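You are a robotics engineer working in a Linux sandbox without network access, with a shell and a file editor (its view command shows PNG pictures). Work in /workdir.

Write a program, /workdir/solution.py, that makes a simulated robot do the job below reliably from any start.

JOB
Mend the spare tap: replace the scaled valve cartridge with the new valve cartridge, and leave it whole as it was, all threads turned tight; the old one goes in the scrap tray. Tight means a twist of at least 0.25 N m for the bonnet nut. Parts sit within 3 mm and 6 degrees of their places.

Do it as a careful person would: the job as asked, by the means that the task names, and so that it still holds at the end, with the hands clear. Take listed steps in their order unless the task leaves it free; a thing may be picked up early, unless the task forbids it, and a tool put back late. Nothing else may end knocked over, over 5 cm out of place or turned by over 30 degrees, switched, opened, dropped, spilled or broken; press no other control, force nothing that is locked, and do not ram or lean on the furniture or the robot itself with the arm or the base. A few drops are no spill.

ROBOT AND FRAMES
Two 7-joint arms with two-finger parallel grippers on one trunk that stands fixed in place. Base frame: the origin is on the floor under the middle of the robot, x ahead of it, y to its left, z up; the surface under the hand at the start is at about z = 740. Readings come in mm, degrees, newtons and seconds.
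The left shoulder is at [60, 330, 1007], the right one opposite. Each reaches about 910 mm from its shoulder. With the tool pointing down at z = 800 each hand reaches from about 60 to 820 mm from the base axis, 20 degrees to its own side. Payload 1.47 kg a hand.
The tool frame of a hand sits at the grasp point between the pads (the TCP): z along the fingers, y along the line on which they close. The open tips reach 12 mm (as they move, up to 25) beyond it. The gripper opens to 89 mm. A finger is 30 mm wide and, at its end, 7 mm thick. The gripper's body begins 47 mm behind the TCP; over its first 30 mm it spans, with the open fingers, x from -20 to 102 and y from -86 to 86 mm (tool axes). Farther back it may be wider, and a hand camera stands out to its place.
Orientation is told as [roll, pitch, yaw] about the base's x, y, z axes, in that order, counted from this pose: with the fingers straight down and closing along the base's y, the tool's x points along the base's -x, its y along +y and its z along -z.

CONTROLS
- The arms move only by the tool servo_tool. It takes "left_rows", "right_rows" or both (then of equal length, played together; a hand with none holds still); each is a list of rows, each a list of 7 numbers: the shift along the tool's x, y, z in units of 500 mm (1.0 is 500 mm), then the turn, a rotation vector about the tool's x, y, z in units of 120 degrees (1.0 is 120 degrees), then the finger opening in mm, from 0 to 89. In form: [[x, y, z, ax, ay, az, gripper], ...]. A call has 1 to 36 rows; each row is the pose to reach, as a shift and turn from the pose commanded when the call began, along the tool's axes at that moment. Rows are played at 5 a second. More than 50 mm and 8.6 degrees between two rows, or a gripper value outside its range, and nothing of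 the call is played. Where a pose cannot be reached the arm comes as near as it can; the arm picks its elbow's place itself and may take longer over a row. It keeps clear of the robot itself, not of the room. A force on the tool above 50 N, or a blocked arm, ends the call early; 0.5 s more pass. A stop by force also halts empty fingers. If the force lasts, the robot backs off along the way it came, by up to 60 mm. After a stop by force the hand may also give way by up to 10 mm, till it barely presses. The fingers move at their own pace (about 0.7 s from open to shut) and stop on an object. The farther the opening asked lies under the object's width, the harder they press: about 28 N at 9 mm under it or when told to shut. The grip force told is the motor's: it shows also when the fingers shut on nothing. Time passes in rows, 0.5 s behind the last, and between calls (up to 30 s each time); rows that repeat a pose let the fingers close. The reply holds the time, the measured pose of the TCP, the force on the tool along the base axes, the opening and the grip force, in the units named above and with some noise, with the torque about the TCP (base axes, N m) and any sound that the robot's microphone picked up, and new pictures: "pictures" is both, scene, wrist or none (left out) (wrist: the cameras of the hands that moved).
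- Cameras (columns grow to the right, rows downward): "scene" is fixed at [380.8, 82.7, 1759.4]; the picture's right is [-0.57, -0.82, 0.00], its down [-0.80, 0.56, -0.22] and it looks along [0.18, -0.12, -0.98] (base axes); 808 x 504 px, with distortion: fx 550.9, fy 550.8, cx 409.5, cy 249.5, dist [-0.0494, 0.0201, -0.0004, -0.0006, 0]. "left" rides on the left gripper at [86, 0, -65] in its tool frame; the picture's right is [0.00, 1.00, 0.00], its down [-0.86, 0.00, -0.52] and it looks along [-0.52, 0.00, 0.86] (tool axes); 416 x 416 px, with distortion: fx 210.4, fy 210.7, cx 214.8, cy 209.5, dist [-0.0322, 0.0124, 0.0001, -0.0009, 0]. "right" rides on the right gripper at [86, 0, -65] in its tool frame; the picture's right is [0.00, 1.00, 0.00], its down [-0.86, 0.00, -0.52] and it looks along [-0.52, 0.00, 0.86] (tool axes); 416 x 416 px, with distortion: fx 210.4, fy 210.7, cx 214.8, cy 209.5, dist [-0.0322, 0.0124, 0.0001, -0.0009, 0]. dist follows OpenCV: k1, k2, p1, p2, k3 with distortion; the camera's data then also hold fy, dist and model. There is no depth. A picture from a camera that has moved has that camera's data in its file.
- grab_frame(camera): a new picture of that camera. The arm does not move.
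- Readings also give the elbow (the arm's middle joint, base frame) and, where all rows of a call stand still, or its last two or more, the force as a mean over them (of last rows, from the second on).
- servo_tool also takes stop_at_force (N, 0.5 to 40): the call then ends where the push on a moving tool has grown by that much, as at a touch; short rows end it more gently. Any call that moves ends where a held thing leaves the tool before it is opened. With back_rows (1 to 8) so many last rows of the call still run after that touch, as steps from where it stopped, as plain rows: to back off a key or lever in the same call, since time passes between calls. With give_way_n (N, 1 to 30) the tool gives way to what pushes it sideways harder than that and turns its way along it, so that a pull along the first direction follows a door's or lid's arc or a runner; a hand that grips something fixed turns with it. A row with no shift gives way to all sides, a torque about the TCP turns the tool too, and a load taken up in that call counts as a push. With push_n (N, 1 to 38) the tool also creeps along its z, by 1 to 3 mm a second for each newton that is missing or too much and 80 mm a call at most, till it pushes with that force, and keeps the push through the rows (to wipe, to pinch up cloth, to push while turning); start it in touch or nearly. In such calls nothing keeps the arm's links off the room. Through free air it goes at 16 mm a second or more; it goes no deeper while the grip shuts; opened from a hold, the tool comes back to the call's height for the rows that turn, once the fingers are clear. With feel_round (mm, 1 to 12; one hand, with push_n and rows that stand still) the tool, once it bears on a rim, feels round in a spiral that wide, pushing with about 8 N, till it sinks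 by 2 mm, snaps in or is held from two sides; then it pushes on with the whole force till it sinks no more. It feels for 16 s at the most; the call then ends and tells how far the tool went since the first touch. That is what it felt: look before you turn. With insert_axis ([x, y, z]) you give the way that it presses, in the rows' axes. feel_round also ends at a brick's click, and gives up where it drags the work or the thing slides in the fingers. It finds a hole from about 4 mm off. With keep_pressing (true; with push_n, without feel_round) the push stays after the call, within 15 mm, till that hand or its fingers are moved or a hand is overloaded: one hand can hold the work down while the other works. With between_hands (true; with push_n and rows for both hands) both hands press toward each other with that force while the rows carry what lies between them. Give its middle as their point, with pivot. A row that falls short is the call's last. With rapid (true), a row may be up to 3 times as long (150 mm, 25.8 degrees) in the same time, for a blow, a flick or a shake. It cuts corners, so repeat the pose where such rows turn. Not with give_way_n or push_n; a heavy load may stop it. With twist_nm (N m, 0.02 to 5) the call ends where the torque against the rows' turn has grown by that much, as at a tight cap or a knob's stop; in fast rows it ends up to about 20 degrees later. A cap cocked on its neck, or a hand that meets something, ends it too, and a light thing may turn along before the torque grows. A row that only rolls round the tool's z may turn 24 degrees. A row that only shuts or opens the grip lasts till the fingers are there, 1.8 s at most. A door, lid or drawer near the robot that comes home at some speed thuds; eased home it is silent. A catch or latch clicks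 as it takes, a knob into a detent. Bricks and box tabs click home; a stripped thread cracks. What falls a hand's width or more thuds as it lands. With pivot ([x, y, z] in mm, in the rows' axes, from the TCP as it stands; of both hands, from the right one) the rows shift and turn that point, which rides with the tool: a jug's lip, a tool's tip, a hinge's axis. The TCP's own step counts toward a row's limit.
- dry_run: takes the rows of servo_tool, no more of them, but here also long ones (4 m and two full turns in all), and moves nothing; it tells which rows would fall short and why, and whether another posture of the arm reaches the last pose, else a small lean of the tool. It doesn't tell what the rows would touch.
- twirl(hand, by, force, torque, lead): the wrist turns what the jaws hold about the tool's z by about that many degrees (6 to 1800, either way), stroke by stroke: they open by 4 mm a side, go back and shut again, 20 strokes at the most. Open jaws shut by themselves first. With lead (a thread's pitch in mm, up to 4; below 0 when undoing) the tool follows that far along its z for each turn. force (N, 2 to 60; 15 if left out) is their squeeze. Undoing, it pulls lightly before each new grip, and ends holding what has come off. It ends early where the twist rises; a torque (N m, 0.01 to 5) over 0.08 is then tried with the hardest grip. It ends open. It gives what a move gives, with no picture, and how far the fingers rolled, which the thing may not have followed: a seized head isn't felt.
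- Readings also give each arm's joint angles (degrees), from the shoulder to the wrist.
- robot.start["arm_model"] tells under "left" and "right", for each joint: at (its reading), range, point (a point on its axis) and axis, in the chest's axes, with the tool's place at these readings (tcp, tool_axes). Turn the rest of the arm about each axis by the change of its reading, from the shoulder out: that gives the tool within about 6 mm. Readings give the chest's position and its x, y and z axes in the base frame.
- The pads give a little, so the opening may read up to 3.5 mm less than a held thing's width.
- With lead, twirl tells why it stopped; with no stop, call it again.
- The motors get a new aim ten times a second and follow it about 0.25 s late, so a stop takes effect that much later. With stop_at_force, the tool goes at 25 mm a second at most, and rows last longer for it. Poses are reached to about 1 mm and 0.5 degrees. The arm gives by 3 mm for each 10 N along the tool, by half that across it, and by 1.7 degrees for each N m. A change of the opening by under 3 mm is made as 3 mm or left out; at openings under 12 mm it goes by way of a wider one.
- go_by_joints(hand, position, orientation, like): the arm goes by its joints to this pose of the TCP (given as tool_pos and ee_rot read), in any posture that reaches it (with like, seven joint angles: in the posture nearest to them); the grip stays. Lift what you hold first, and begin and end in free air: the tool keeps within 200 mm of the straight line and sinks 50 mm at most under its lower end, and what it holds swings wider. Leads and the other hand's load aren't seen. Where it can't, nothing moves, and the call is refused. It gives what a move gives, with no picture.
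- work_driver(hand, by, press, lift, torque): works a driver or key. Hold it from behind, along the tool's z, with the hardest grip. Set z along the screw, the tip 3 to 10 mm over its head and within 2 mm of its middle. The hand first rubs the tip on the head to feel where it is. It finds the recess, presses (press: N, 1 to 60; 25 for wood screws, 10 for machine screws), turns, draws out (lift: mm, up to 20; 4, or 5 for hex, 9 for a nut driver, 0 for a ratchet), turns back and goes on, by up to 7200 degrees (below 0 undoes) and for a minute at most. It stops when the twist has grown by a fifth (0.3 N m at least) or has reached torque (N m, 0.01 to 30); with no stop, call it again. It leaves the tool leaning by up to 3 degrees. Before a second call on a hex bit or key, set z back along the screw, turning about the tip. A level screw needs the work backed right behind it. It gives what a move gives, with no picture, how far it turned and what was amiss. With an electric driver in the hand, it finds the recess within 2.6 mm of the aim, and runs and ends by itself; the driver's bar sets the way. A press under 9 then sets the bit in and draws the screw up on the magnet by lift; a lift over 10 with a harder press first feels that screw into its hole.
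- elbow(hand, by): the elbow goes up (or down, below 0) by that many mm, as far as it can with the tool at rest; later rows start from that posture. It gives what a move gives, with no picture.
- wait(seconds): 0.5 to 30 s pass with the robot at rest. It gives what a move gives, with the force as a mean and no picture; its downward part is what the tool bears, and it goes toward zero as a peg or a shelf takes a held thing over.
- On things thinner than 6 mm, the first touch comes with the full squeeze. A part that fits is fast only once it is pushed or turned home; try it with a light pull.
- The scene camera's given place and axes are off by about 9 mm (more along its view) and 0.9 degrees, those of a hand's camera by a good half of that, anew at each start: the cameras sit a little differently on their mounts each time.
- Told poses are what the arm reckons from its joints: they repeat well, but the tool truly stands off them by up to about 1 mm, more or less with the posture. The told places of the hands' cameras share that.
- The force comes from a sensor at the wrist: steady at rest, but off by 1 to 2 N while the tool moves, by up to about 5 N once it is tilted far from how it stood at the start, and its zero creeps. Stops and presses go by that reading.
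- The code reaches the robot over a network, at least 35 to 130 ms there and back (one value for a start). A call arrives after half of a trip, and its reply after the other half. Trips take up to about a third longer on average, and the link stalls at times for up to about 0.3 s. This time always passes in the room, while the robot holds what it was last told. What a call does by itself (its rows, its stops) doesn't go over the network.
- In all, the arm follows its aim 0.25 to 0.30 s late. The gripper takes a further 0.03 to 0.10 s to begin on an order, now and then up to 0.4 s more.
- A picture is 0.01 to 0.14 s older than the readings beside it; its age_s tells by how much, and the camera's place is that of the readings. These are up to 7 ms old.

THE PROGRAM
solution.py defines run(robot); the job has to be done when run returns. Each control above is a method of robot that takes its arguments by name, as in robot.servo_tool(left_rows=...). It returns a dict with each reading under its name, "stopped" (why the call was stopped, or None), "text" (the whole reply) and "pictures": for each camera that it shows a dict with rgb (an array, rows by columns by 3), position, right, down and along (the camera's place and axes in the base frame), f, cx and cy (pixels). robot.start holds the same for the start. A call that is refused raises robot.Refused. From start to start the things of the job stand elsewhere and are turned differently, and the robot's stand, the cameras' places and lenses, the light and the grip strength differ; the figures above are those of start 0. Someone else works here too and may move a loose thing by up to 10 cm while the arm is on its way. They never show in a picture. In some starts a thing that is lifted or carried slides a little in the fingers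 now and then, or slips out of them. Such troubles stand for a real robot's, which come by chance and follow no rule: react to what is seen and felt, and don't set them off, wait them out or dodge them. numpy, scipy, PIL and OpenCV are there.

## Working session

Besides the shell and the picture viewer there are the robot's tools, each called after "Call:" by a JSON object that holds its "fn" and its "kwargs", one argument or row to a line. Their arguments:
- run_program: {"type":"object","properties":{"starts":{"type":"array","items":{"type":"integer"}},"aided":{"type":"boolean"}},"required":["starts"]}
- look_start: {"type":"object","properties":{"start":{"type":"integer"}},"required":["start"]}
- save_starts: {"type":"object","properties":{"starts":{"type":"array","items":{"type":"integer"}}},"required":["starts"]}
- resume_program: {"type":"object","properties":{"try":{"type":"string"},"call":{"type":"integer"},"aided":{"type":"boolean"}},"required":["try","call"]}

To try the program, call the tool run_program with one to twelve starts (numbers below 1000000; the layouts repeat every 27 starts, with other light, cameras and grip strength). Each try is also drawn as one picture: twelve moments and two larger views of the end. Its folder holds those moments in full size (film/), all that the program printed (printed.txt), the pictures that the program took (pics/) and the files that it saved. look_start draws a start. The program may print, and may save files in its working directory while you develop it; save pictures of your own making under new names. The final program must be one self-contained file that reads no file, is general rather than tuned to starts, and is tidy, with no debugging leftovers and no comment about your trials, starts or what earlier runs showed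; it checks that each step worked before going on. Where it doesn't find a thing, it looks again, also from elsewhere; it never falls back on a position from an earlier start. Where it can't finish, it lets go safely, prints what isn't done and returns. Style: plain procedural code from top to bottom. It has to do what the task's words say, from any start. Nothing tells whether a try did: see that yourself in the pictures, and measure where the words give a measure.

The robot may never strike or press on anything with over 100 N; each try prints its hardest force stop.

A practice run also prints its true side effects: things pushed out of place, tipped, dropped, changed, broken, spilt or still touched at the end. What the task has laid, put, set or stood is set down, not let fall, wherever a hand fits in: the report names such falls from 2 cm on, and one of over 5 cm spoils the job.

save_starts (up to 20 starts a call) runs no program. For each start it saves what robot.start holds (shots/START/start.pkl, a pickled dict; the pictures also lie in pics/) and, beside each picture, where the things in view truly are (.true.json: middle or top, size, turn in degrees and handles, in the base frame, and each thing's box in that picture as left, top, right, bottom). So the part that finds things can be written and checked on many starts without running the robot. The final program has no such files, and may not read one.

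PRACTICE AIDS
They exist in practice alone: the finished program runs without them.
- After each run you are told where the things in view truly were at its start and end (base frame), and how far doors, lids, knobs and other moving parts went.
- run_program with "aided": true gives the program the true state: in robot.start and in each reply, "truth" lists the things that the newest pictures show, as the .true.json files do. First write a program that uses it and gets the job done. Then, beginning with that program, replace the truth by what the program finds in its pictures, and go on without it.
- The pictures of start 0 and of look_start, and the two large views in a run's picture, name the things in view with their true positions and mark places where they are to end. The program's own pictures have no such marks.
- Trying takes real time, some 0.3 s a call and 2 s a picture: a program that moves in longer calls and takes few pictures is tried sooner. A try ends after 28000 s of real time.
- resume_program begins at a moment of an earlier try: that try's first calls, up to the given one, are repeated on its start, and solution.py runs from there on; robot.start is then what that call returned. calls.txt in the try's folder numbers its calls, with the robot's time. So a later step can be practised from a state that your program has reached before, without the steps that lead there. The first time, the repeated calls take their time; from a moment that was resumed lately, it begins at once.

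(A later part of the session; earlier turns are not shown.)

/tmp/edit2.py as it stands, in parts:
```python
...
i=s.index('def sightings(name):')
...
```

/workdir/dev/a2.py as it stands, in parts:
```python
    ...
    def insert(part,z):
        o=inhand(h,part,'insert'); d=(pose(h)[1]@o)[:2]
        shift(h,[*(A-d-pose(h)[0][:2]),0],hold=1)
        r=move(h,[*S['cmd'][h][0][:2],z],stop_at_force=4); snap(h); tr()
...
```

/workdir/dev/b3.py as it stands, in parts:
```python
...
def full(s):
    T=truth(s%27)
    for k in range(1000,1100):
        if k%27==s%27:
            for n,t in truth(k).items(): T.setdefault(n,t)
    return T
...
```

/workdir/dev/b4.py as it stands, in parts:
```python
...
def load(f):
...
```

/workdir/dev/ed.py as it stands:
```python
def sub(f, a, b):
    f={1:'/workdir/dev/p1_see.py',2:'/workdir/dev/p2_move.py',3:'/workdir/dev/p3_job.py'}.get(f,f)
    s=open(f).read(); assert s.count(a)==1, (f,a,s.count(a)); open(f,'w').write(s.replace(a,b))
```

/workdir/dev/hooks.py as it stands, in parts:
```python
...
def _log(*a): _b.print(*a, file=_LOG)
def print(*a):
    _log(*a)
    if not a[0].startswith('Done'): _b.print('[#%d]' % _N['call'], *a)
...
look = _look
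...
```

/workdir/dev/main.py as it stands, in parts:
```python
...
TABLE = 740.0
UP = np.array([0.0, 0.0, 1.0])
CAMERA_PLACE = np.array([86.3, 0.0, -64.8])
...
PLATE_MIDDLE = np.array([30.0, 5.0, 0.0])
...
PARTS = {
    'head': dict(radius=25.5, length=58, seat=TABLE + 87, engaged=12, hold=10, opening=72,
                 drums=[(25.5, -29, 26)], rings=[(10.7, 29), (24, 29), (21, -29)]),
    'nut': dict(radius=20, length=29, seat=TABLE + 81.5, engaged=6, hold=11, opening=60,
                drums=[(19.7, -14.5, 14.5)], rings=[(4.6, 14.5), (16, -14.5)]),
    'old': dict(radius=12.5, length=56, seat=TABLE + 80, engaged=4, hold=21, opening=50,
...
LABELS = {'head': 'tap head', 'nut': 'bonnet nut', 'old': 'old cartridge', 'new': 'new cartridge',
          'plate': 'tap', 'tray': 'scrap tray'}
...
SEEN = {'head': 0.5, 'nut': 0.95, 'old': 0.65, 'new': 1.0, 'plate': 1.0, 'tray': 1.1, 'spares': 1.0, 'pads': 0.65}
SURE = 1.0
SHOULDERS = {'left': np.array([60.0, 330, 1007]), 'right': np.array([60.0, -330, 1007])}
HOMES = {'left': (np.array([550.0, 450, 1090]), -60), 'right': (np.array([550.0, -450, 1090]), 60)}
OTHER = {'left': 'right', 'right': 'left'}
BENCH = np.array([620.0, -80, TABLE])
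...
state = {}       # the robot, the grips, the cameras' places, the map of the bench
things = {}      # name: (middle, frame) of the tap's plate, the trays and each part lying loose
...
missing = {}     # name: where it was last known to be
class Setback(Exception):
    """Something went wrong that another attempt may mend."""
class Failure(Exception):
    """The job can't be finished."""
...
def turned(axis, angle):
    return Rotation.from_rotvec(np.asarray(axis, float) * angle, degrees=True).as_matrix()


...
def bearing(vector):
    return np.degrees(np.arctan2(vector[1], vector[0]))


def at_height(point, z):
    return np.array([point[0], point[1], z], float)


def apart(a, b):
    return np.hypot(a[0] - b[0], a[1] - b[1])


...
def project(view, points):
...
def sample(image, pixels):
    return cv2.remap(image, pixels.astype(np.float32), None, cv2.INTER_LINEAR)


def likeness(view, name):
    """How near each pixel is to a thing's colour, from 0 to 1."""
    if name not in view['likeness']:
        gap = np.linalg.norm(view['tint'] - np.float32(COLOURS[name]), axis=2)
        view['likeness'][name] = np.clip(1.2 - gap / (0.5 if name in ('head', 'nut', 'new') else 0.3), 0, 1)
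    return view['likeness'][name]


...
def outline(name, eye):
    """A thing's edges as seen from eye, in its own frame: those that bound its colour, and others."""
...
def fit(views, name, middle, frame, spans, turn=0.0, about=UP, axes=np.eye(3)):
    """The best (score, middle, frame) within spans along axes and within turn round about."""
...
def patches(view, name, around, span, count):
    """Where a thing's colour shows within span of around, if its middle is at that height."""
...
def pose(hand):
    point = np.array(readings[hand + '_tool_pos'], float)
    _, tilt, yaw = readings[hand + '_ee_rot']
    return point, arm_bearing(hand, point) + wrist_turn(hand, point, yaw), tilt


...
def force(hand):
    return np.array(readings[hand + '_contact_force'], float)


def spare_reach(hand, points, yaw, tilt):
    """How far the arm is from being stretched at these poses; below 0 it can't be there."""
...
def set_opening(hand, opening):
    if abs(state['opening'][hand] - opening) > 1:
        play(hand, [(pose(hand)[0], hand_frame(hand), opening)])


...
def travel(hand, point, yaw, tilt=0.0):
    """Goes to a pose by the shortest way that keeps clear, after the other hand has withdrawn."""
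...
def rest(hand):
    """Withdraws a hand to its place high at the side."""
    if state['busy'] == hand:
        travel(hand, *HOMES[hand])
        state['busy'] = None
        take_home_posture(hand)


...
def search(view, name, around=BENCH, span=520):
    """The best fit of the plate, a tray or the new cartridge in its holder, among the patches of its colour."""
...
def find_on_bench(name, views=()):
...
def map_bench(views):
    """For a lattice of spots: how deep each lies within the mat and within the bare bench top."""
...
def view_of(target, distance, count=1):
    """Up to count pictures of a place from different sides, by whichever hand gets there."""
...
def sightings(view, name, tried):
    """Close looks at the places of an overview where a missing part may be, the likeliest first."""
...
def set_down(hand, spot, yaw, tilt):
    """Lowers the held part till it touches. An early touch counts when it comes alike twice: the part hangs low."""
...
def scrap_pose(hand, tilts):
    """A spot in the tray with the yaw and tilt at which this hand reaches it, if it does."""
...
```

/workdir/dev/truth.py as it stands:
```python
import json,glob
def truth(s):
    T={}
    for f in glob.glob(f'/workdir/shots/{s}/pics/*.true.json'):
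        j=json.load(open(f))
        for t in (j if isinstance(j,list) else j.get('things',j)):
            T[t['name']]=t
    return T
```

View /tmp/m.png

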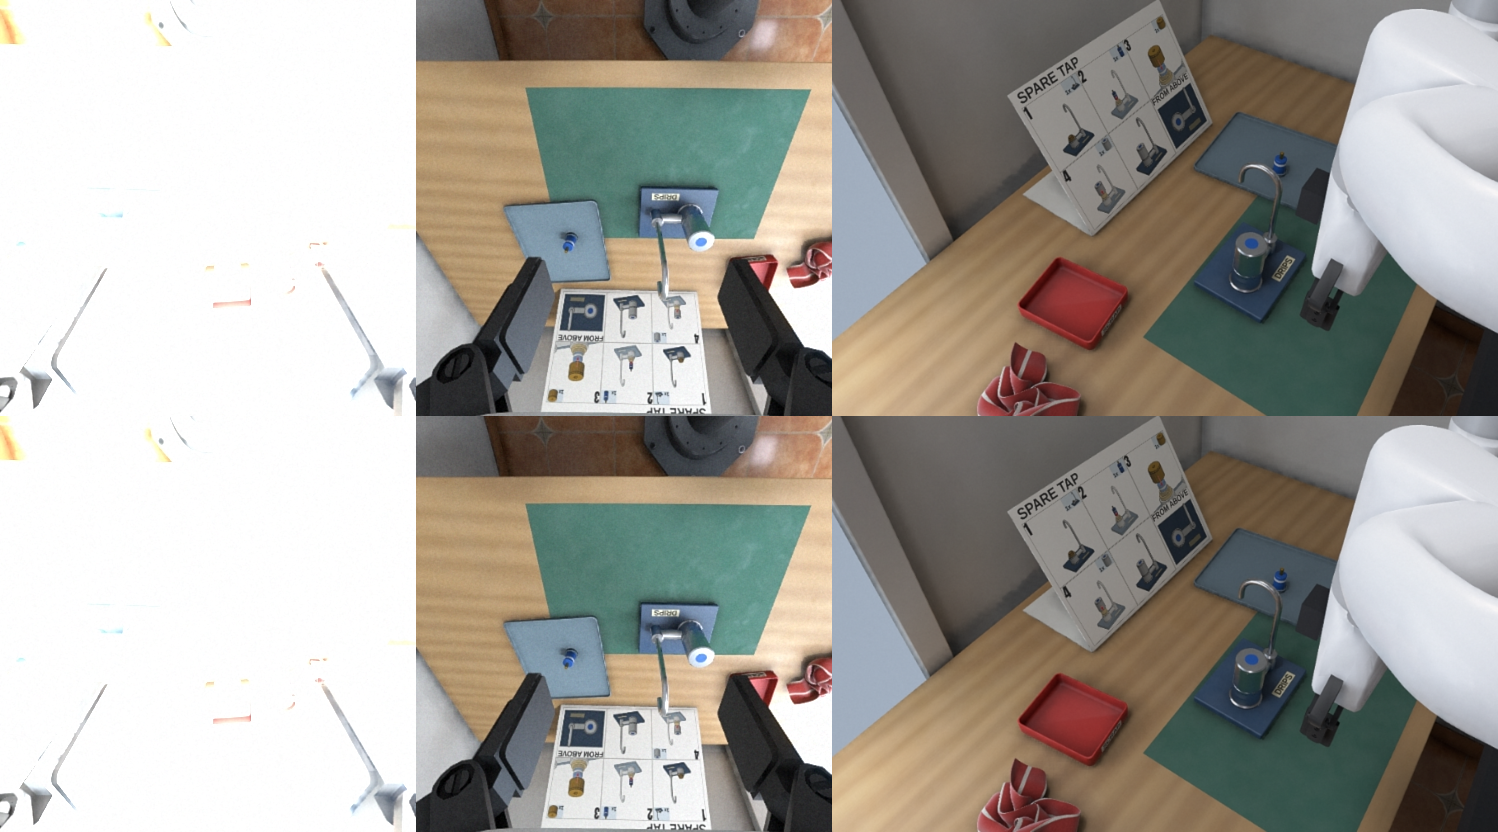

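```bash
sleep 200; cd /workdir; cat /tmp/b4.txt; pgrep -f b4.py
```

```text
055_start1000/004_right_overviews. plate 1.61 e  2 dy  -0 head 1.41/0.45 | tray 1.21 e  9 | new 1.07 e  4 OK
055_start1000/005_right_overviews. plate 1.36 e  1 dy  -1 head 1.17/0.56 | tray 1.33 e 24 | new 1.25 e  2 OK
055_start1000/006_left_overviews.p plate 1.52 e  2 dy   1 head 0.13/0.00 | tray 1.49 e  1 | new 0.28 e337 
055_start1001/004_right_overviews. plate 1.56 e  5 dy   1 head 1.51/0.56 | tray 1.36 e  7 | new 0.45 e247 OK
055_start1001/005_right_overviews. plate 1.34 e  6 dy   0 head 1.35/0.46 | tray 1.11 e 10 | new 1.29 e  3 OK
055_start1001/006_left_overviews.p plate 0.54 e701 dy -46 head 0.21/0.22 | tray 1.19 e 10 | new 0.22 e375 
055_start1002/004_right_overviews. plate 1.59 e  2 dy  -1 head 1.79/0.44 | tray 1.27 e  5 | new 1.07 e  1 OK
055_start1002/005_right_overviews. plate 1.38 e  1 dy  -2 head 1.50/0.39 | tray 1.11 e 30 | new 1.29 e  1 OK
055_start1002/006_left_overviews.p plate 1.36 e  3 dy  -0 head 1.42/0.19 | tray 1.37 e 12 | new 0.00 e999 OK
055_start1003/004_right_overviews. plate 1.28 e  4 dy   0 head 1.48/0.33 | tray 1.37 e  9 | new 1.25 e  5 OK
055_start1003/005_right_overviews. plate 1.24 e  4 dy  -0 head 1.16/0.40 | tray 0.00 e999 | new 0.63 e 22 OK
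055_start1003/006_left_overviews.p plate 1.42 e  7 dy  -0 head 1.53/0.27 | tray 1.52 e  5 | new 0.23 e297 OK
055_start1004/004_right_overviews. plate 1.49 e  4 dy   0 head 1.46/0.71 | tray 1.29 e  8 | new 1.06 e  3 OK
055_start1004/005_right_overviews. plate 1.32 e  5 dy  -0 head 1.56/0.42 | tray 0.92 e 27 | new 1.10 e  1 OK
055_start1004/006_left_overviews.p plate 1.21 e  5 dy   0 head 0.94/0.16 | tray 1.44 e  6 | new 0.28 e351 
055_start1005/004_right_overviews. plate 1.60 e  5 dy   0 head 1.70/0.47 | tray 1.28 e  9 | new 1.02 e  3 OK
055_start1005/005_right_overviews. plate 1.17 e  5 dy  -0 head 1.25/0.50 | tray 1.29 e 21 | new 1.21 e  2 OK
055_start1005/006_left_overviews.p plate 1.69 e  8 dy   1 head 0.33/0.09 | tray 1.42 e  8 | new 0.00 e999 
055_start1007/004_right_overviews. plate 1.64 e  2 dy   0 head 1.67/0.42 | tray 1.26 e  3 | new 1.08 e  5 OK
055_start1007/005_right_overviews. plate 1.23 e  1 dy   0 head 1.27/0.50 | tray 1.38 e 24 | new 1.29 e  4 OK
055_start1007/006_left_overviews.p plate 1.65 e  3 dy   0 head 0.17/0.00 | tray 1.48 e  6 | new 0.35 e334 
055_start1008/004_right_overviews. plate 1.48 e  5 dy  -2 head 1.48/0.33 | tray 1.26 e  2 | new 1.12 e  4 OK
055_start1008/005_right_overviews. plate 1.23 e  8 dy  -1 head 0.81/0.59 | tray 0.00 e999 | new 0.65 e 13 
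055_start1008/006_left_overviews.p plate 1.42 e  0 dy  -0 head 1.57/0.40 | tray 1.41 e  7 | new 0.00 e999 OK
055_start1009/004_right_overviews. plate 1.67 e  6 dy  -1 head 1.47/0.55 | tray 1.39 e  5 | new 1.23 e  7 OK
055_start1009/005_right_overviews. plate 1.31 e  4 dy  -1 head 1.10/0.36 | tray 1.53 e 20 | new 1.50 e  5 OK
055_start1009/006_left_overviews.p plate 1.42 e  8 dy  -1 head 0.06/0.00 | tray 1.49 e  3 | new 0.00 e999 
055_start1010/004_right_overviews. plate 1.34 e  2 dy   0 head 0.69/0.50 | tray 1.16 e  3 | new 1.13 e  4 
055_start1010/005_right_overviews. plate 1.41 e  1 dy   0 head 0.13/0.36 | tray 0.00 e999 | new 0.84 e  6 
055_start1010/006_left_overviews.p plate 1.42 e  3 dy   0 head 1.16/0.53 | tray 1.42 e  4 | new 0.46 e267 OK
055_start1011/004_right_overviews. plate 1.63 e  2 dy  -1 head 1.78/0.44 | tray 1.22 e  3 | new 1.20 e  4 OK
055_start1011/005_right_overviews. plate 1.28 e  2 dy  -1 head 1.59/0.38 | tray 0.85 e 28 | new 1.34 e  2 OK
055_start1011/006_left_overviews.p plate 1.59 e  9 dy   1 head 1.29/0.15 | tray 1.40 e  6 | new 0.41 e337 OK
056_start1012/004_right_overviews. plate 1.50 e  2 dy  -0 head 1.80/0.36 | tray 1.24 e  8 | new 1.12 e  3 OK
056_start1012/005_right_overviews. plate 1.26 e  2 dy  -0 head 1.06/0.38 | tray 0.56 e 27 | new 0.58 e 18 OK
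056_start1012/006_left_overviews.p plate 1.51 e  2 dy   1 head 1.45/0.21 | tray 1.55 e  7 | new 0.46 e300 OK
056_start1013/004_right_overviews. plate 1.60 e  1 dy   1 head 1.66/0.45 | tray 1.29 e  3 | new 1.02 e  4 OK
056_start1013/005_right_overviews. plate 1.27 e  3 dy  -1 head 1.48/0.50 | tray 0.64 e 72 | new 0.95 e  3 OK
056_start1013/006_left_overviews.p plate 1.34 e  2 dy  -1 head 1.37/0.19 | tray 1.42 e  4 | new 0.40 e338 OK
056_start1014/004_right_overviews. plate 1.20 e427 dy  84 head 0.15/0.00 | tray 1.24 e  5 | new 1.20 e  1 
056_start1014/005_right_overviews. plate 1.30 e  5 dy  -0 head 0.69/0.43 | tray 0.00 e999 | new 0.64 e 11 
056_start1014/006_left_overviews.p plate 1.41 e  1 dy   1 head 1.17/0.31 | tray 1.42 e  4 | new 0.00 e999 OK
056_start1015/004_right_overviews. plate 1.27 e  3 dy   1 head 0.80/0.44 | tray 1.18 e  9 | new 1.07 e  3 
056_start1015/005_right_overviews. plate 1.28 e  7 dy   1 head 0.14/0.31 | tray 0.00 e999 | new 0.62 e 18 
056_start1015/006_left_overviews.p plate 1.70 e  1 dy   1 head 1.49/0.25 | tray 1.49 e  3 | new 0.00 e999 OK
056_start1016/004_right_overviews. plate 1.58 e  5 dy  -0 head 1.56/0.46 | tray 1.47 e  4 | new 1.10 e  5 OK
056_start1016/005_right_overviews. plate 1.40 e  5 dy  -0 head 0.92/0.37 | tray 0.62 e 30 | new 0.69 e 21 
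056_start1016/006_left_overviews.p plate 1.53 e  8 dy   0 head 1.38/0.29 | tray 1.65 e  7 | new 0.35 e350 OK
056_start1017/004_right_overviews. plate 1.55 e  1 dy  -0 head 1.47/0.38 | tray 1.17 e  7 | new 0.92 e  8 OK
056_start1017/005_right_overviews. plate 1.30 e  1 dy  -1 head 1.43/0.38 | tray 1.08 e 22 | new 1.28 e  3 OK
056_start1017/006_left_overviews.p plate 1.23 e  8 dy   1 head 0.07/0.00 | tray 1.39 e  4 | new 0.40 e291 
056_start1018/004_right_overviews. plate 1.32 e 10 dy  -1 head 1.67/0.68 | tray 1.36 e  4 | new 1.22 e 10 OK
056_start1018/005_right_overviews. plate 1.10 e 19 dy  -1 head 0.30/0.40 | tray 0.00 e999 | new 0.71 e  3 
056_start1018/006_left_overviews.p plate 1.53 e  2 dy  -1 head 1.35/0.22 | tray 1.29 e  2 | new 0.00 e999 OK
056_start1019/004_right_overviews. plate 1.32 e  5 dy   1 head 1.25/0.39 | tray 1.19 e  4 | new 1.30 e  1 OK
056_start1019/005_right_overviews. plate 1.42 e  7 dy  -1 head 0.01/0.12 | tray 0.00 e999 | new 0.68 e 14 
056_start1019/006_left_overviews.p plate 1.66 e  3 dy   1 head 1.52/0.40 | tray 1.72 e  6 | new 0.51 e279 OK
056_start1020/004_right_overviews. plate 1.66 e  4 dy  -0 head 1.69/0.45 | tray 1.30 e  5 | new 1.08 e  4 OK
056_start1020/005_right_overviews. plate 1.32 e  6 dy  -1 head 1.33/0.51 | tray 1.21 e 11 | new 1.40 e  3 OK
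056_start1020/006_left_overviews.p plate 1.68 e  5 dy  -1 head 0.36/0.09 | tray 1.44 e  7 | new 0.32 e320 
056_start1021/004_right_overviews. plate 1.46 e  3 dy  -1 head 1.41/0.55 | tray 1.25 e 10 | new 1.24 e  3 OK
056_start1021/005_right_overviews. plate 1.26 e  3 dy  -1 head 0.32/0.35 | tray 0.00 e999 | new 0.67 e 13 
056_start1021/006_left_overviews.p plate 1.38 e  4 dy   1 head 1.39/0.24 | tray 1.45 e  5 | new 0.34 e343 OK
056_start1022/004_right_overviews. plate 1.50 e  3 dy  -1 head 1.30/0.43 | tray 1.41 e  6 | new 0.93 e  7 OK
056_start1022/005_right_overviews. plate 1.31 e  3 dy  -0 head 1.43/0.49 | tray 1.24 e 14 | new 1.45 e  3 OK
056_start1022/006_left_overviews.p plate 1.28 e  6 dy 179 head 0.00/0.08 | tray 1.41 e  8 | new 0.29 e333 
056_start1023/004_right_overviews. plate 1.65 e  6 dy   0 head 1.34/0.59 | tray 1.24 e  8 | new 1.04 e  8 OK
056_start1023/005_right_overviews. plate 1.49 e  5 dy  -1 head 1.33/0.44 | tray 0.97 e 18 | new 1.31 e  3 OK
056_start1023/006_left_overviews.p plate 1.69 e  4 dy   0 head 0.26/0.00 | tray 1.52 e  7 | new 0.36 e315 
057_start1024/004_right_overviews. plate 0.98 e  8 dy 177 head 0.53/1.75 | tray 1.31 e  6 | new 1.06 e  6 
057_start1024/005_right_overviews. plate 1.17 e  8 dy  -0 head 0.54/0.40 | tray 0.00 e999 | new 0.62 e 11 
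057_start1024/006_left_overviews.p plate 1.24 e  7 dy   0 head 1.46/0.17 | tray 1.62 e  7 | new 0.33 e342 OK
057_start1025/004_right_overviews. plate 1.29 e  3 dy   1 head 1.72/0.46 | tray 1.44 e  8 | new 1.11 e  2 OK
057_start1025/005_right_overviews. plate 1.33 e  4 dy  -0 head 0.34/0.46 | tray 0.00 e999 | new 0.61 e 13 
057_start1025/006_left_overviews.p plate 1.15 e  5 dy   0 head 0.98/0.62 | tray 1.44 e  7 | new 0.00 e999 
057_start1026/004_right_overviews. plate 0.75 e445 dy 119 head 0.38/0.38 | tray 1.26 e  6 | new 1.22 e  2 
057_start1026/005_right_overviews. plate 0.95 e 26 dy -91 head 0.37/0.23 | tray 0.00 e999 | new 0.60 e 11 
057_start1026/006_left_overviews.p plate 1.06 e  4 dy 180 head 0.22/1.37 | tray 1.46 e  8 | new 0.32 e365 
057_start1030/004_right_overviews. plate 1.49 e  3 dy   0 head 1.55/0.57 | tray 1.41 e  6 | new 1.27 e  3 OK
057_start1030/005_right_overviews. plate 1.43 e  5 dy  -1 head 0.93/0.43 | tray 0.00 e999 | new 0.64 e 13 
057_start1030/006_left_overviews.p plate 1.57 e  4 dy   1 head 1.30/0.30 | tray 1.51 e  3 | new 0.30 e300 OK
057_start327/004_right_overviews.p plate 1.60 e  7 dy  -0 head 1.79/0.44 | tray 1.31 e  8 | new 1.14 e  3 OK
057_start327/005_right_overviews.p plate 1.44 e  7 dy  -1 head 1.51/0.42 | tray 1.27 e 27 | new 1.30 e  4 OK
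057_start327/006_left_overviews.pk plate 1.35 e  1 dy  -0 head 1.23/0.21 | tray 1.53 e  7 | new 0.00 e999 OK
057_start333/004_right_overviews.p plate 1.54 e  4 dy  -1 head 1.66/0.36 | tray 1.21 e  5 | new 1.21 e  3 OK
057_start333/005_right_overviews.p plate 1.32 e  5 dy  -1 head 1.34/0.59 | tray 0.59 e 42 | new 1.15 e  5 OK
057_start333/006_left_overviews.pk plate 1.46 e  6 dy  -1 head 1.40/0.44 | tray 1.47 e  3 | new 0.42 e318 OK
```

```bash
cd /workdir; python3 - <<'EOF'
import pickle,glob,numpy as np,cv2
rows=[]
for r in ['057_start1026','056_start1014','057_start1024']:
    ims=[pickle.load(open(f,'rb'))['pic']['rgb'] for f in sorted(glob.glob(f'runs/{r}/00[3456]*.pkl'))]
    rows.append(np.hstack([cv2.resize(i,(i.shape[1]*416//i.shape[0],416)) for i in ims]))
cv2.imwrite('/tmp/m.png',np.vstack(rows)[...,::-1])
EOF
cat dev/b3.py | head -30
```

```text
import sys,glob,json,pickle; sys.path.insert(0,'/workdir/dev')
import main as M
from main import *
from truth import truth
from multiprocessing import Pool
cv2.setNumThreads(1)
def full(s):
    T=truth(s%27)
    for k in range(1000,1100):
        if k%27==s%27:
            for n,t in truth(k).items(): T.setdefault(n,t)
    return T
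def one(s):
    d=pickle.load(open(f'shots/{s}/start.pkl','rb')); T=full(s); p=d['pictures']['scene']
    v=prepare(p,p['position'],np.stack([p['right'],p['down'],p['along']],1),fixed=True)
    sc,m,F=search(v,'plate'); t=T['spare tap']
    h=hw=0; e=dy=999
    if F is not None:
        h,hw=(fit([v],'head',at_height(m-G@PLATE_MIDDLE,827),np.eye(3),[8,8,0])[0] for G in (F,turned(UP,180)@F))
        e=apart(m,t['centre']); dy=(bearing(F[:,0])-t['yaw']+180)%360-180
    things['plate']=at_height(t['centre'],752),turned(UP,t['yaw'])
    st,mt,_=search(v,'tray'); et=apart(mt,T['scrap']['top']) if mt is not None else 999
    sn,mn,_=search(v,'new'); en=apart(mn,T['new valve cartridge']['centre']) if mn is not None else 999
    return s,np.array(p['position']),sc,e,dy,h,hw,st,et,sn,en
if __name__=='__main__':
    R=Pool(2).map(one,list(range(27))+list(range(1000,1100)))
    pickle.dump(R,open('dev/b3.pkl','wb'))
    for s,P,sc,e,dy,h,hw,st,et,sn,en in R:
        flag=[]
        if sc>1 and (e>30 or abs(dy)>5): flag.append('PLATE')
```

View /tmp/m.png

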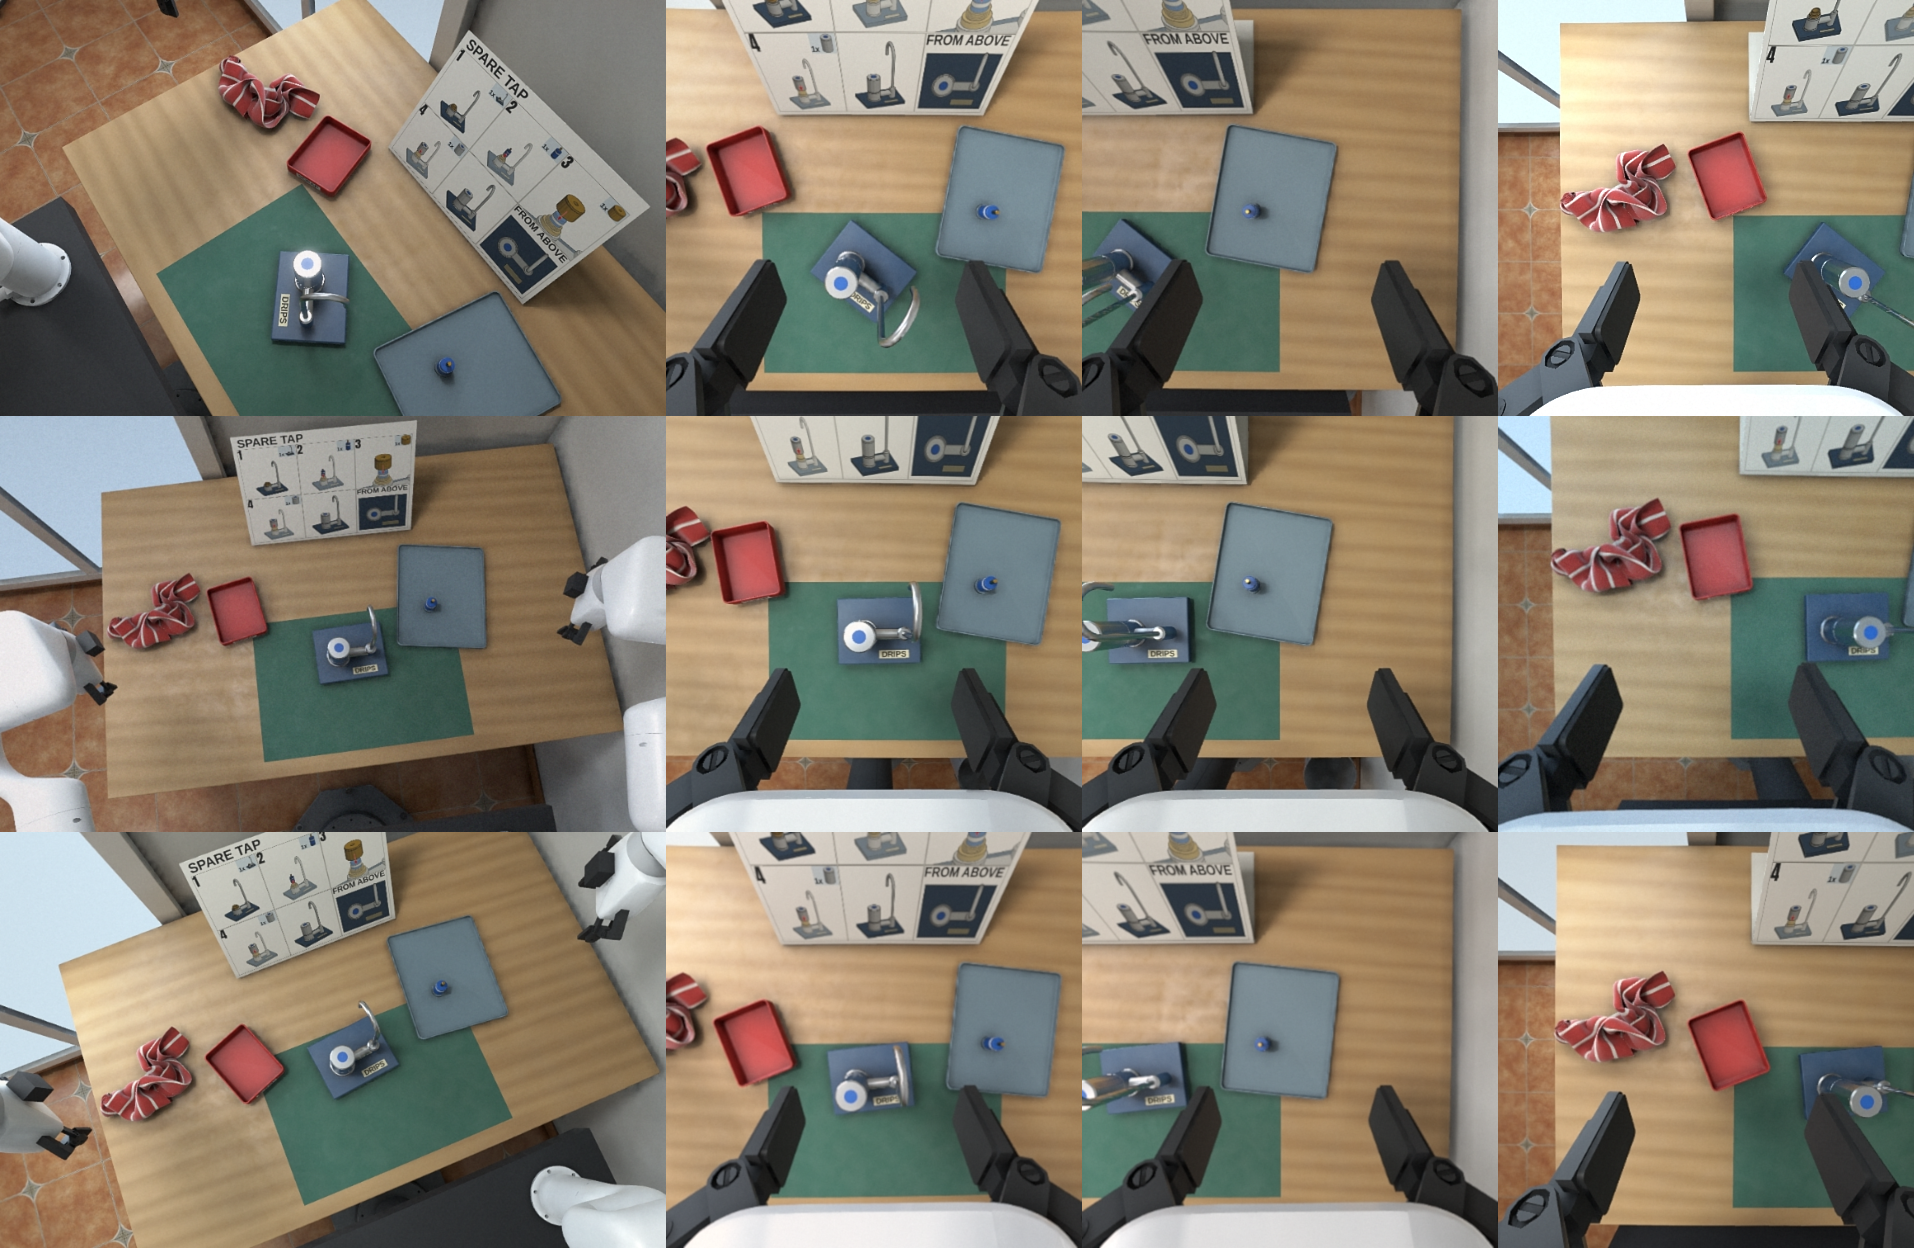

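```bash
cd /workdir; cat > /tmp/q.py <<'EOF'
import sys; sys.path.insert(0,'/workdir/dev')
from b4 import *
rows=[]
for r in ['057_start1026','056_start1014','057_start1024','055_start1000']:
    f=glob.glob(f'runs/{r}/004*.pkl')[0]; v=load(f); s=int(r.split('start')[1]); t=full(s)['spare tap']
    m=at_height(t['centre'],752); F=turned(UP,t['yaw'])
    sc,mm,FF=fit([v],'plate',m,F,[20,20,0],5)
    pts=m+np.array([[x,y,0] for x in (-70,-50,60,75) for y in (-55,-30,30,55)])@F.T
    tint=sample(v['tint'],project(v,pts[None]))[0]
    print(r,'%.2f'%sc,np.median(tint,0), [np.round(p) for p in patches(v,'plate',at_height(BENCH,752),520,4)], m)
    rows.append(np.hstack([v['rgb'],np.dstack([(likeness(v,'plate')*255).astype(np.uint8)]*3)]))
cv2.imwrite('/tmp/m.png',np.vstack([np.hstack(rows[:2]),np.hstack(rows[2:])])[...,::-1])
EOF
python3 /tmp/q.py
```

```text
057_start1026 0.42 [-0.17179273  0.18138435] [array([488., -28., 752.]), array([ 872., -196.,  752.]), array([ 564., -260.,  752.]), array([ 660., -332.,  752.])] [472. -13. 752.]
056_start1014 1.13 [-0.1582712   0.13902104] [array([612., -44., 752.]), array([ 992., -180.,  752.]), array([ 648., -268.,  752.]), array([ 752., -328.,  752.])] [588. -37. 752.]
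057_start1024 0.90 [-0.13703462  0.15024643] [array([544.,  -4., 752.]), array([ 884., -188.,  752.]), array([ 572., -272.,  752.]), array([ 672., -340.,  752.])] [519. -23. 752.]
055_start1000 1.61 [-0.27179238  0.27500236] [array([ 764., -396.,  752.]), array([ 640., -396.,  752.]), array([ 652., -108.,  752.]), array([ 972., -400.,  752.])] [ 659. -142.  752.]
```

View /tmp/m.png

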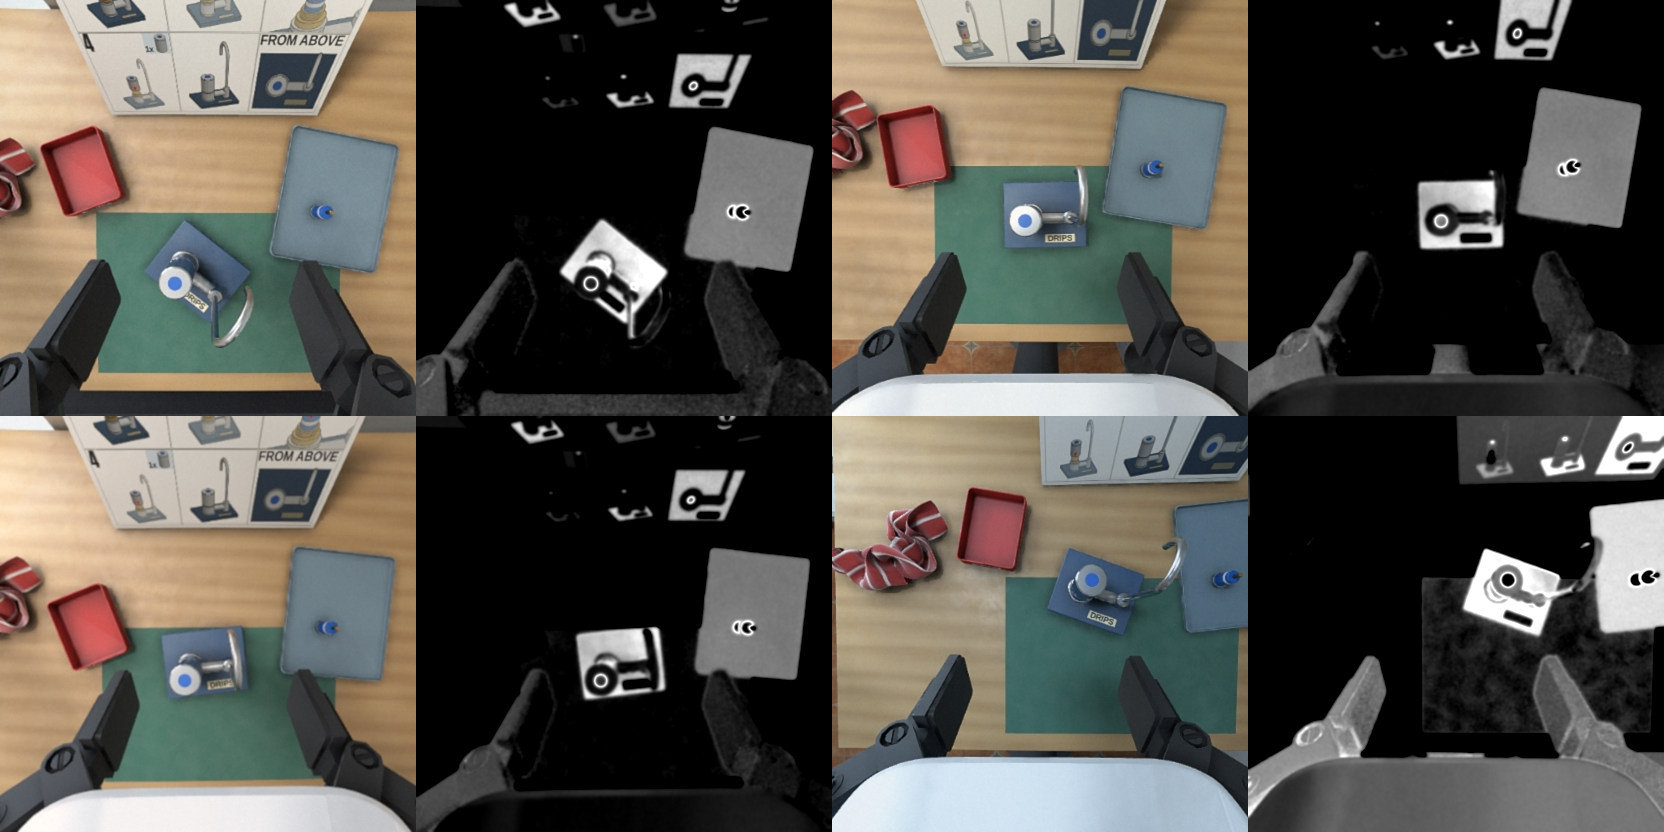

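```bash
cd /workdir; cat > /tmp/q.py <<'EOF'
import sys; sys.path.insert(0,'/workdir/dev')
from b4 import *
rows=[]
for r in ['057_start1026','056_start1014','057_start1024','055_start1000']:
    f=glob.glob(f'runs/{r}/004*.pkl')[0]; v=load(f); s=int(r.split('start')[1]); t=full(s)['spare tap']
    m=at_height(t['centre'],752); F=turned(UP,t['yaw'])
    im=(v['rgb']*(0.5+0.5*v['unhidden'][...,None])).astype(np.uint8)
    for l in sum(outline('plate',np.zeros(3)),[]):
        cv2.polylines(im,[project(v,m+l@F.T).astype(np.int32)],False,(255,255,0),1)
    rows.append(im)
cv2.imwrite('/tmp/m.png',np.hstack(rows)[...,::-1])
EOF
python3 /tmp/q.py
```

```text
(no output)
```

View /tmp/m.png

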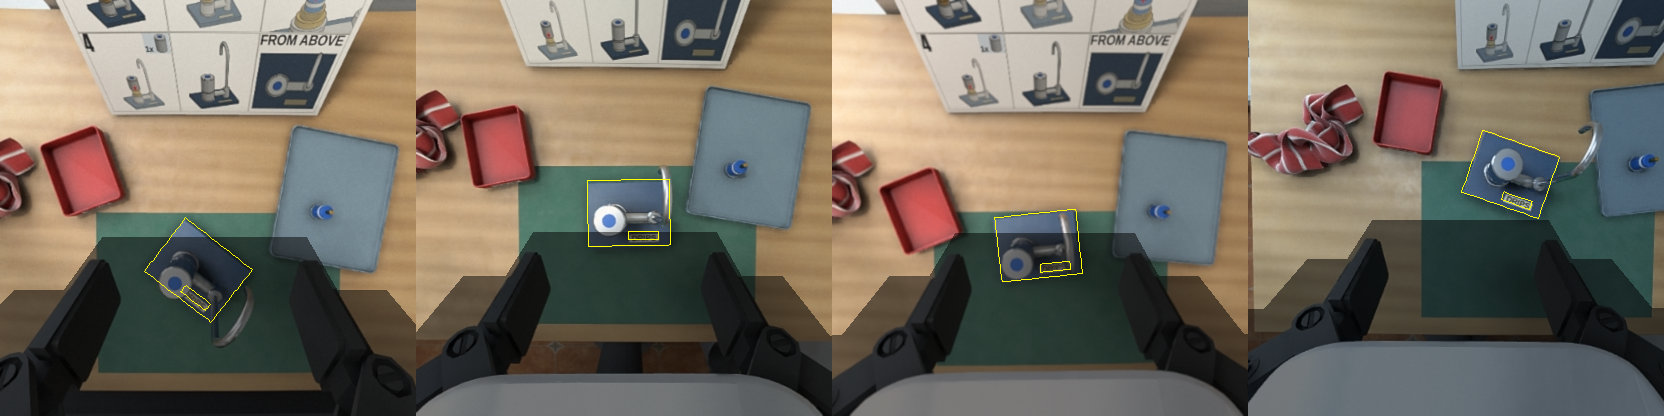

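```bash
cd /workdir/dev; cat ed.py; python3 - <<'EOF'
from ed import sub
sub(2, '''        if reply['stopped'] or np.linalg.norm(force(hand)) > 12:
            raise Setback(f'the {hand} hand met something')
''', '''        if reply['stopped'] or np.linalg.norm(force(hand)) > 12:
            if 'plate' in things:
                missing['plate'] = things['plate'][0]
            raise Setback(f'the {hand} hand met something')
''')
sub(2, '''def calibrate(hand):
    """Learns where a hand's camera truly sits from how it shows the open finger pads."""
''', '''def blind(hand):
    return hand not in state['lens']


def calibrate(hand):
    """Learns where a hand's camera truly sits from how it shows the open finger pads, or that it is of no use."""
''')
sub(2, '''        view = look(hand)
        score, seen, _ = fit([view], 'pads', pose(hand)[0], frame, [13, 13, 13], axes=frame)
        if score > SEEN['pads']:
            state['lens'][hand] = CAMERA_PLACE - frame.T @ (seen - pose(hand)[0])
            view['place'] = pose(hand)[0] + frame @ state['lens'][hand]
            return view
    raise Failure(f'the {hand} camera does not show the fingers')


def overviews():
    """Pictures of the whole bench, from one place after another."""
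    for hand in HOMES:
        rest(hand)
        set_opening(hand, 89)
    yield look('scene')
    for hand, y in (('right', -40), ('right', -340), ('left', 240)):
        travel(hand, np.array([560.0, y, TABLE + 340]), 180, 30)
        yield look(hand)
''', '''        score, seen, _ = fit([look(hand)], 'pads', pose(hand)[0], frame, [13, 13, 13], axes=frame)
        if score > SEEN['pads']:
            state['lens'][hand] = CAMERA_PLACE - frame.T @ (seen - pose(hand)[0])
            return
    if blind(OTHER[hand]):
        raise Failure('the hands\\' cameras do not show the fingers')
    print(f'The {hand} camera does not show the fingers; going on without it.')
    del state['lens'][hand]
    state['worker'] = OTHER[hand]


def scene_view():
    for hand in HOMES:
        rest(hand)
    return look('scene')


def overviews():
    """Pictures of the bench from above, from one place after another."""
    for x, y in itertools.product((450, 580), (-40, -340, 240, -190)):
        point = np.array([x, y, TABLE + 340])
        hand = min(state['lens'], key=lambda each: apart(SHOULDERS[each], point))
        if spare_reach(hand, point, 180, 30) > 0:
            set_opening(hand, 89)
            travel(hand, point, 180, 30)
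            yield look(hand)
''')
sub(2, '''            missing.pop(name, None)
            return view
    raise Failure(f'the {LABELS[name]} was not found')


def find_tap(views=()):
    """Finds the tap's plate; while the head is on, it tells which end of the plate is which."""
    view = find_on_bench('plate', views)
    if 'head' in mounted:
        middle, frame = things['plate']
        things['plate'] = middle, max((frame, turned(UP, 180) @ frame), key=lambda each: fit(
            [view], 'head', at_height(middle - each @ PLATE_MIDDLE, PARTS['head']['seat']), np.eye(3), [8, 8, 0])[0])
''', '''            missing.pop(name, None)
            return
    raise Failure(f'the {LABELS[name]} was not found')


def right_way_round(view, middle, frame):
    """Whether a fit of the plate has its ends right: told by how it stood before, or else by the head on it."""
    if 'plate' in things:
        return frame[:, 0] @ things['plate'][1][:, 0] > 0
    head = at_height(middle - frame @ PLATE_MIDDLE, PARTS['head']['seat'])
    return fit([view], 'head', head, np.eye(3), [8, 8, 0])[0] > SURE


def find_tap(views=()):
    region = (things['plate'][0], 200) if 'plate' in things else ()
    for view in itertools.chain(views, overviews()):
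        score, middle, frame = search(view, 'plate', *region)
        for each in (frame, turned(UP, 180) @ frame) if score > SEEN['plate'] else ():
            if right_way_round(view, middle, each):
                things['plate'] = middle, each
                missing.pop('plate', None)
                return
    raise Failure('the tap was not found')
''')
sub(2, '''    for hand in sorted(HOMES, key=lambda each: apart(SHOULDERS[each], target) - 150 * (each == state['busy'])):
''', '''    for hand in sorted(state['lens'], key=lambda each: apart(SHOULDERS[each], target) - 150 * (each == state['busy'])):
''')
sub(2, '''    found = next(filter(None, (sightings(view, name, tried) for view in overviews())), None)
''', '''    wide_views = itertools.chain([scene_view()], overviews())
    found = next(filter(None, (sightings(view, name, tried) for view in wide_views)), None)
''')
sub(3, '''    A close neighbour may hide some of the part or be taken for it.
    """
    view, (before, frame) = look(hand), things[name]
''', '''    A close neighbour may hide some of the part or be taken for it.
    """
    if blind(hand):
        return 0.0
    view, (before, frame) = look(hand), things[name]
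''')
sub(3, '''def take_hold(hand, name, middle, frame):''', '''def point_out(name):
    """The hand that sees takes a close look at a loose part for the one that doesn't."""
    views = view_of(things[name][0], 200, 2)
    if views:
        score, middle, frame = fit(views, name, *things[name], [30, 30, 0])
        if score < 0.85 * SEEN[name]:
            missing[name] = things.pop(name)[0]
            raise Setback(f'the {LABELS[name]} is not where it was')
        things[name] = middle, frame


def take_hold(hand, name, middle, frame):''')
sub(3, '''        yaw = grip[0]
        set_opening(hand, grip_width''', '''        if blind(hand):
            point_out(name)
        yaw = grip[0]
        set_opening(hand, grip_width''')
sub(3, '''    if own < 0 and other > own + 10:
''', '''    if own < 0 and other > own + 10 and not blind(OTHER[state['worker']]):
''')
sub(3, '''        travel(hand, place[0] + 110 * UP, *place[1:])
        view, before''', '''        if blind(hand):
            return set_down(hand, *place)
        travel(hand, place[0] + 110 * UP, *place[1:])
        view, before''')
sub(3, '''        place = scrap_pose(hand, (0, 30, 45, 55))
''', '''        if blind(hand):
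            find_on_bench('tray')
        place = scrap_pose(hand, (0, 30, 45, 55))
''')
sub(3, '''    views = [look('scene')] + [calibrate(hand) for hand in HOMES]
    state['first view'] = views[0]
    map_bench(views)
''', '''    state['first view'] = scene_view()
    for hand in list(state['lens']):
        calibrate(hand)
    views = list(itertools.islice(overviews(), 3))
    map_bench(views)
''')
EOF
cat > hooks_survey.py <<'EOF'

_survey0 = survey
def _survey(_):
    _survey0(_)
    _pk.dump({'bench': state['bench'], 'things': dict(things)}, open('map.pk', 'wb'))
    _log('THINGS', {k: (v[0], round(bearing(v[1][:, 0]))) for k, v in things.items()})
    raise Failure('end of the survey')
survey = _survey
EOF
./build.sh hooks.py hooks_survey.py; awk 'length>120' p?_*.py | head; cat build.sh
```

```text
def sub(f, a, b):
    f={1:'/workdir/dev/p1_see.py',2:'/workdir/dev/p2_move.py',3:'/workdir/dev/p3_job.py'}.get(f,f)
    s=open(f).read(); assert s.count(a)==1, (f,a,s.count(a)); open(f,'w').write(s.replace(a,b))
            near, far = arc(radius, z, facing - half, facing + half), arc(radius, z, facing + half, facing + 2 * np.pi - half)
#!/bin/bash
cd /workdir; cat dev/p1_see.py dev/p2_move.py dev/p3_job.py > dev/main.py
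cat dev/main.py "$@" > solution.py; python3 -c "import ast;ast.parse(open('/workdir/solution.py').read())"cat: hooks.py: No such file or directory
cat: hooks_survey.py: No such file or directory
```

```bash
cd /workdir; dev/build.sh dev/hooks.py dev/hooks_survey.py; awk 'length>120' dev/main.py; tail -12 solution.py
```

```text
    s, m, F = _study0(views, name, *a); t = views[-1]['truth'].get(_NAMES[name])
    if F is not None: _log('   STUDY pic%d n%d %s %.2f' % (views[-1]['n'], len(views), name, s), m, 'up %.1f head %.0f' % (F[2, 2], bearing(F[:, 2])), 'err %s truth tilt %s yaw %s' % (m - t['centre'], t['tilt'], t['yaw']) if t else '')
    return s, m, F
study = _study

_survey0 = survey
def _survey(_):
    _survey0(_)
    _pk.dump({'bench': state['bench'], 'things': dict(things)}, open('map.pk', 'wb'))
    _log('THINGS', {k: (v[0], round(bearing(v[1][:, 0]))) for k, v in things.items()})
    raise Failure('end of the survey')
survey = _survey
```

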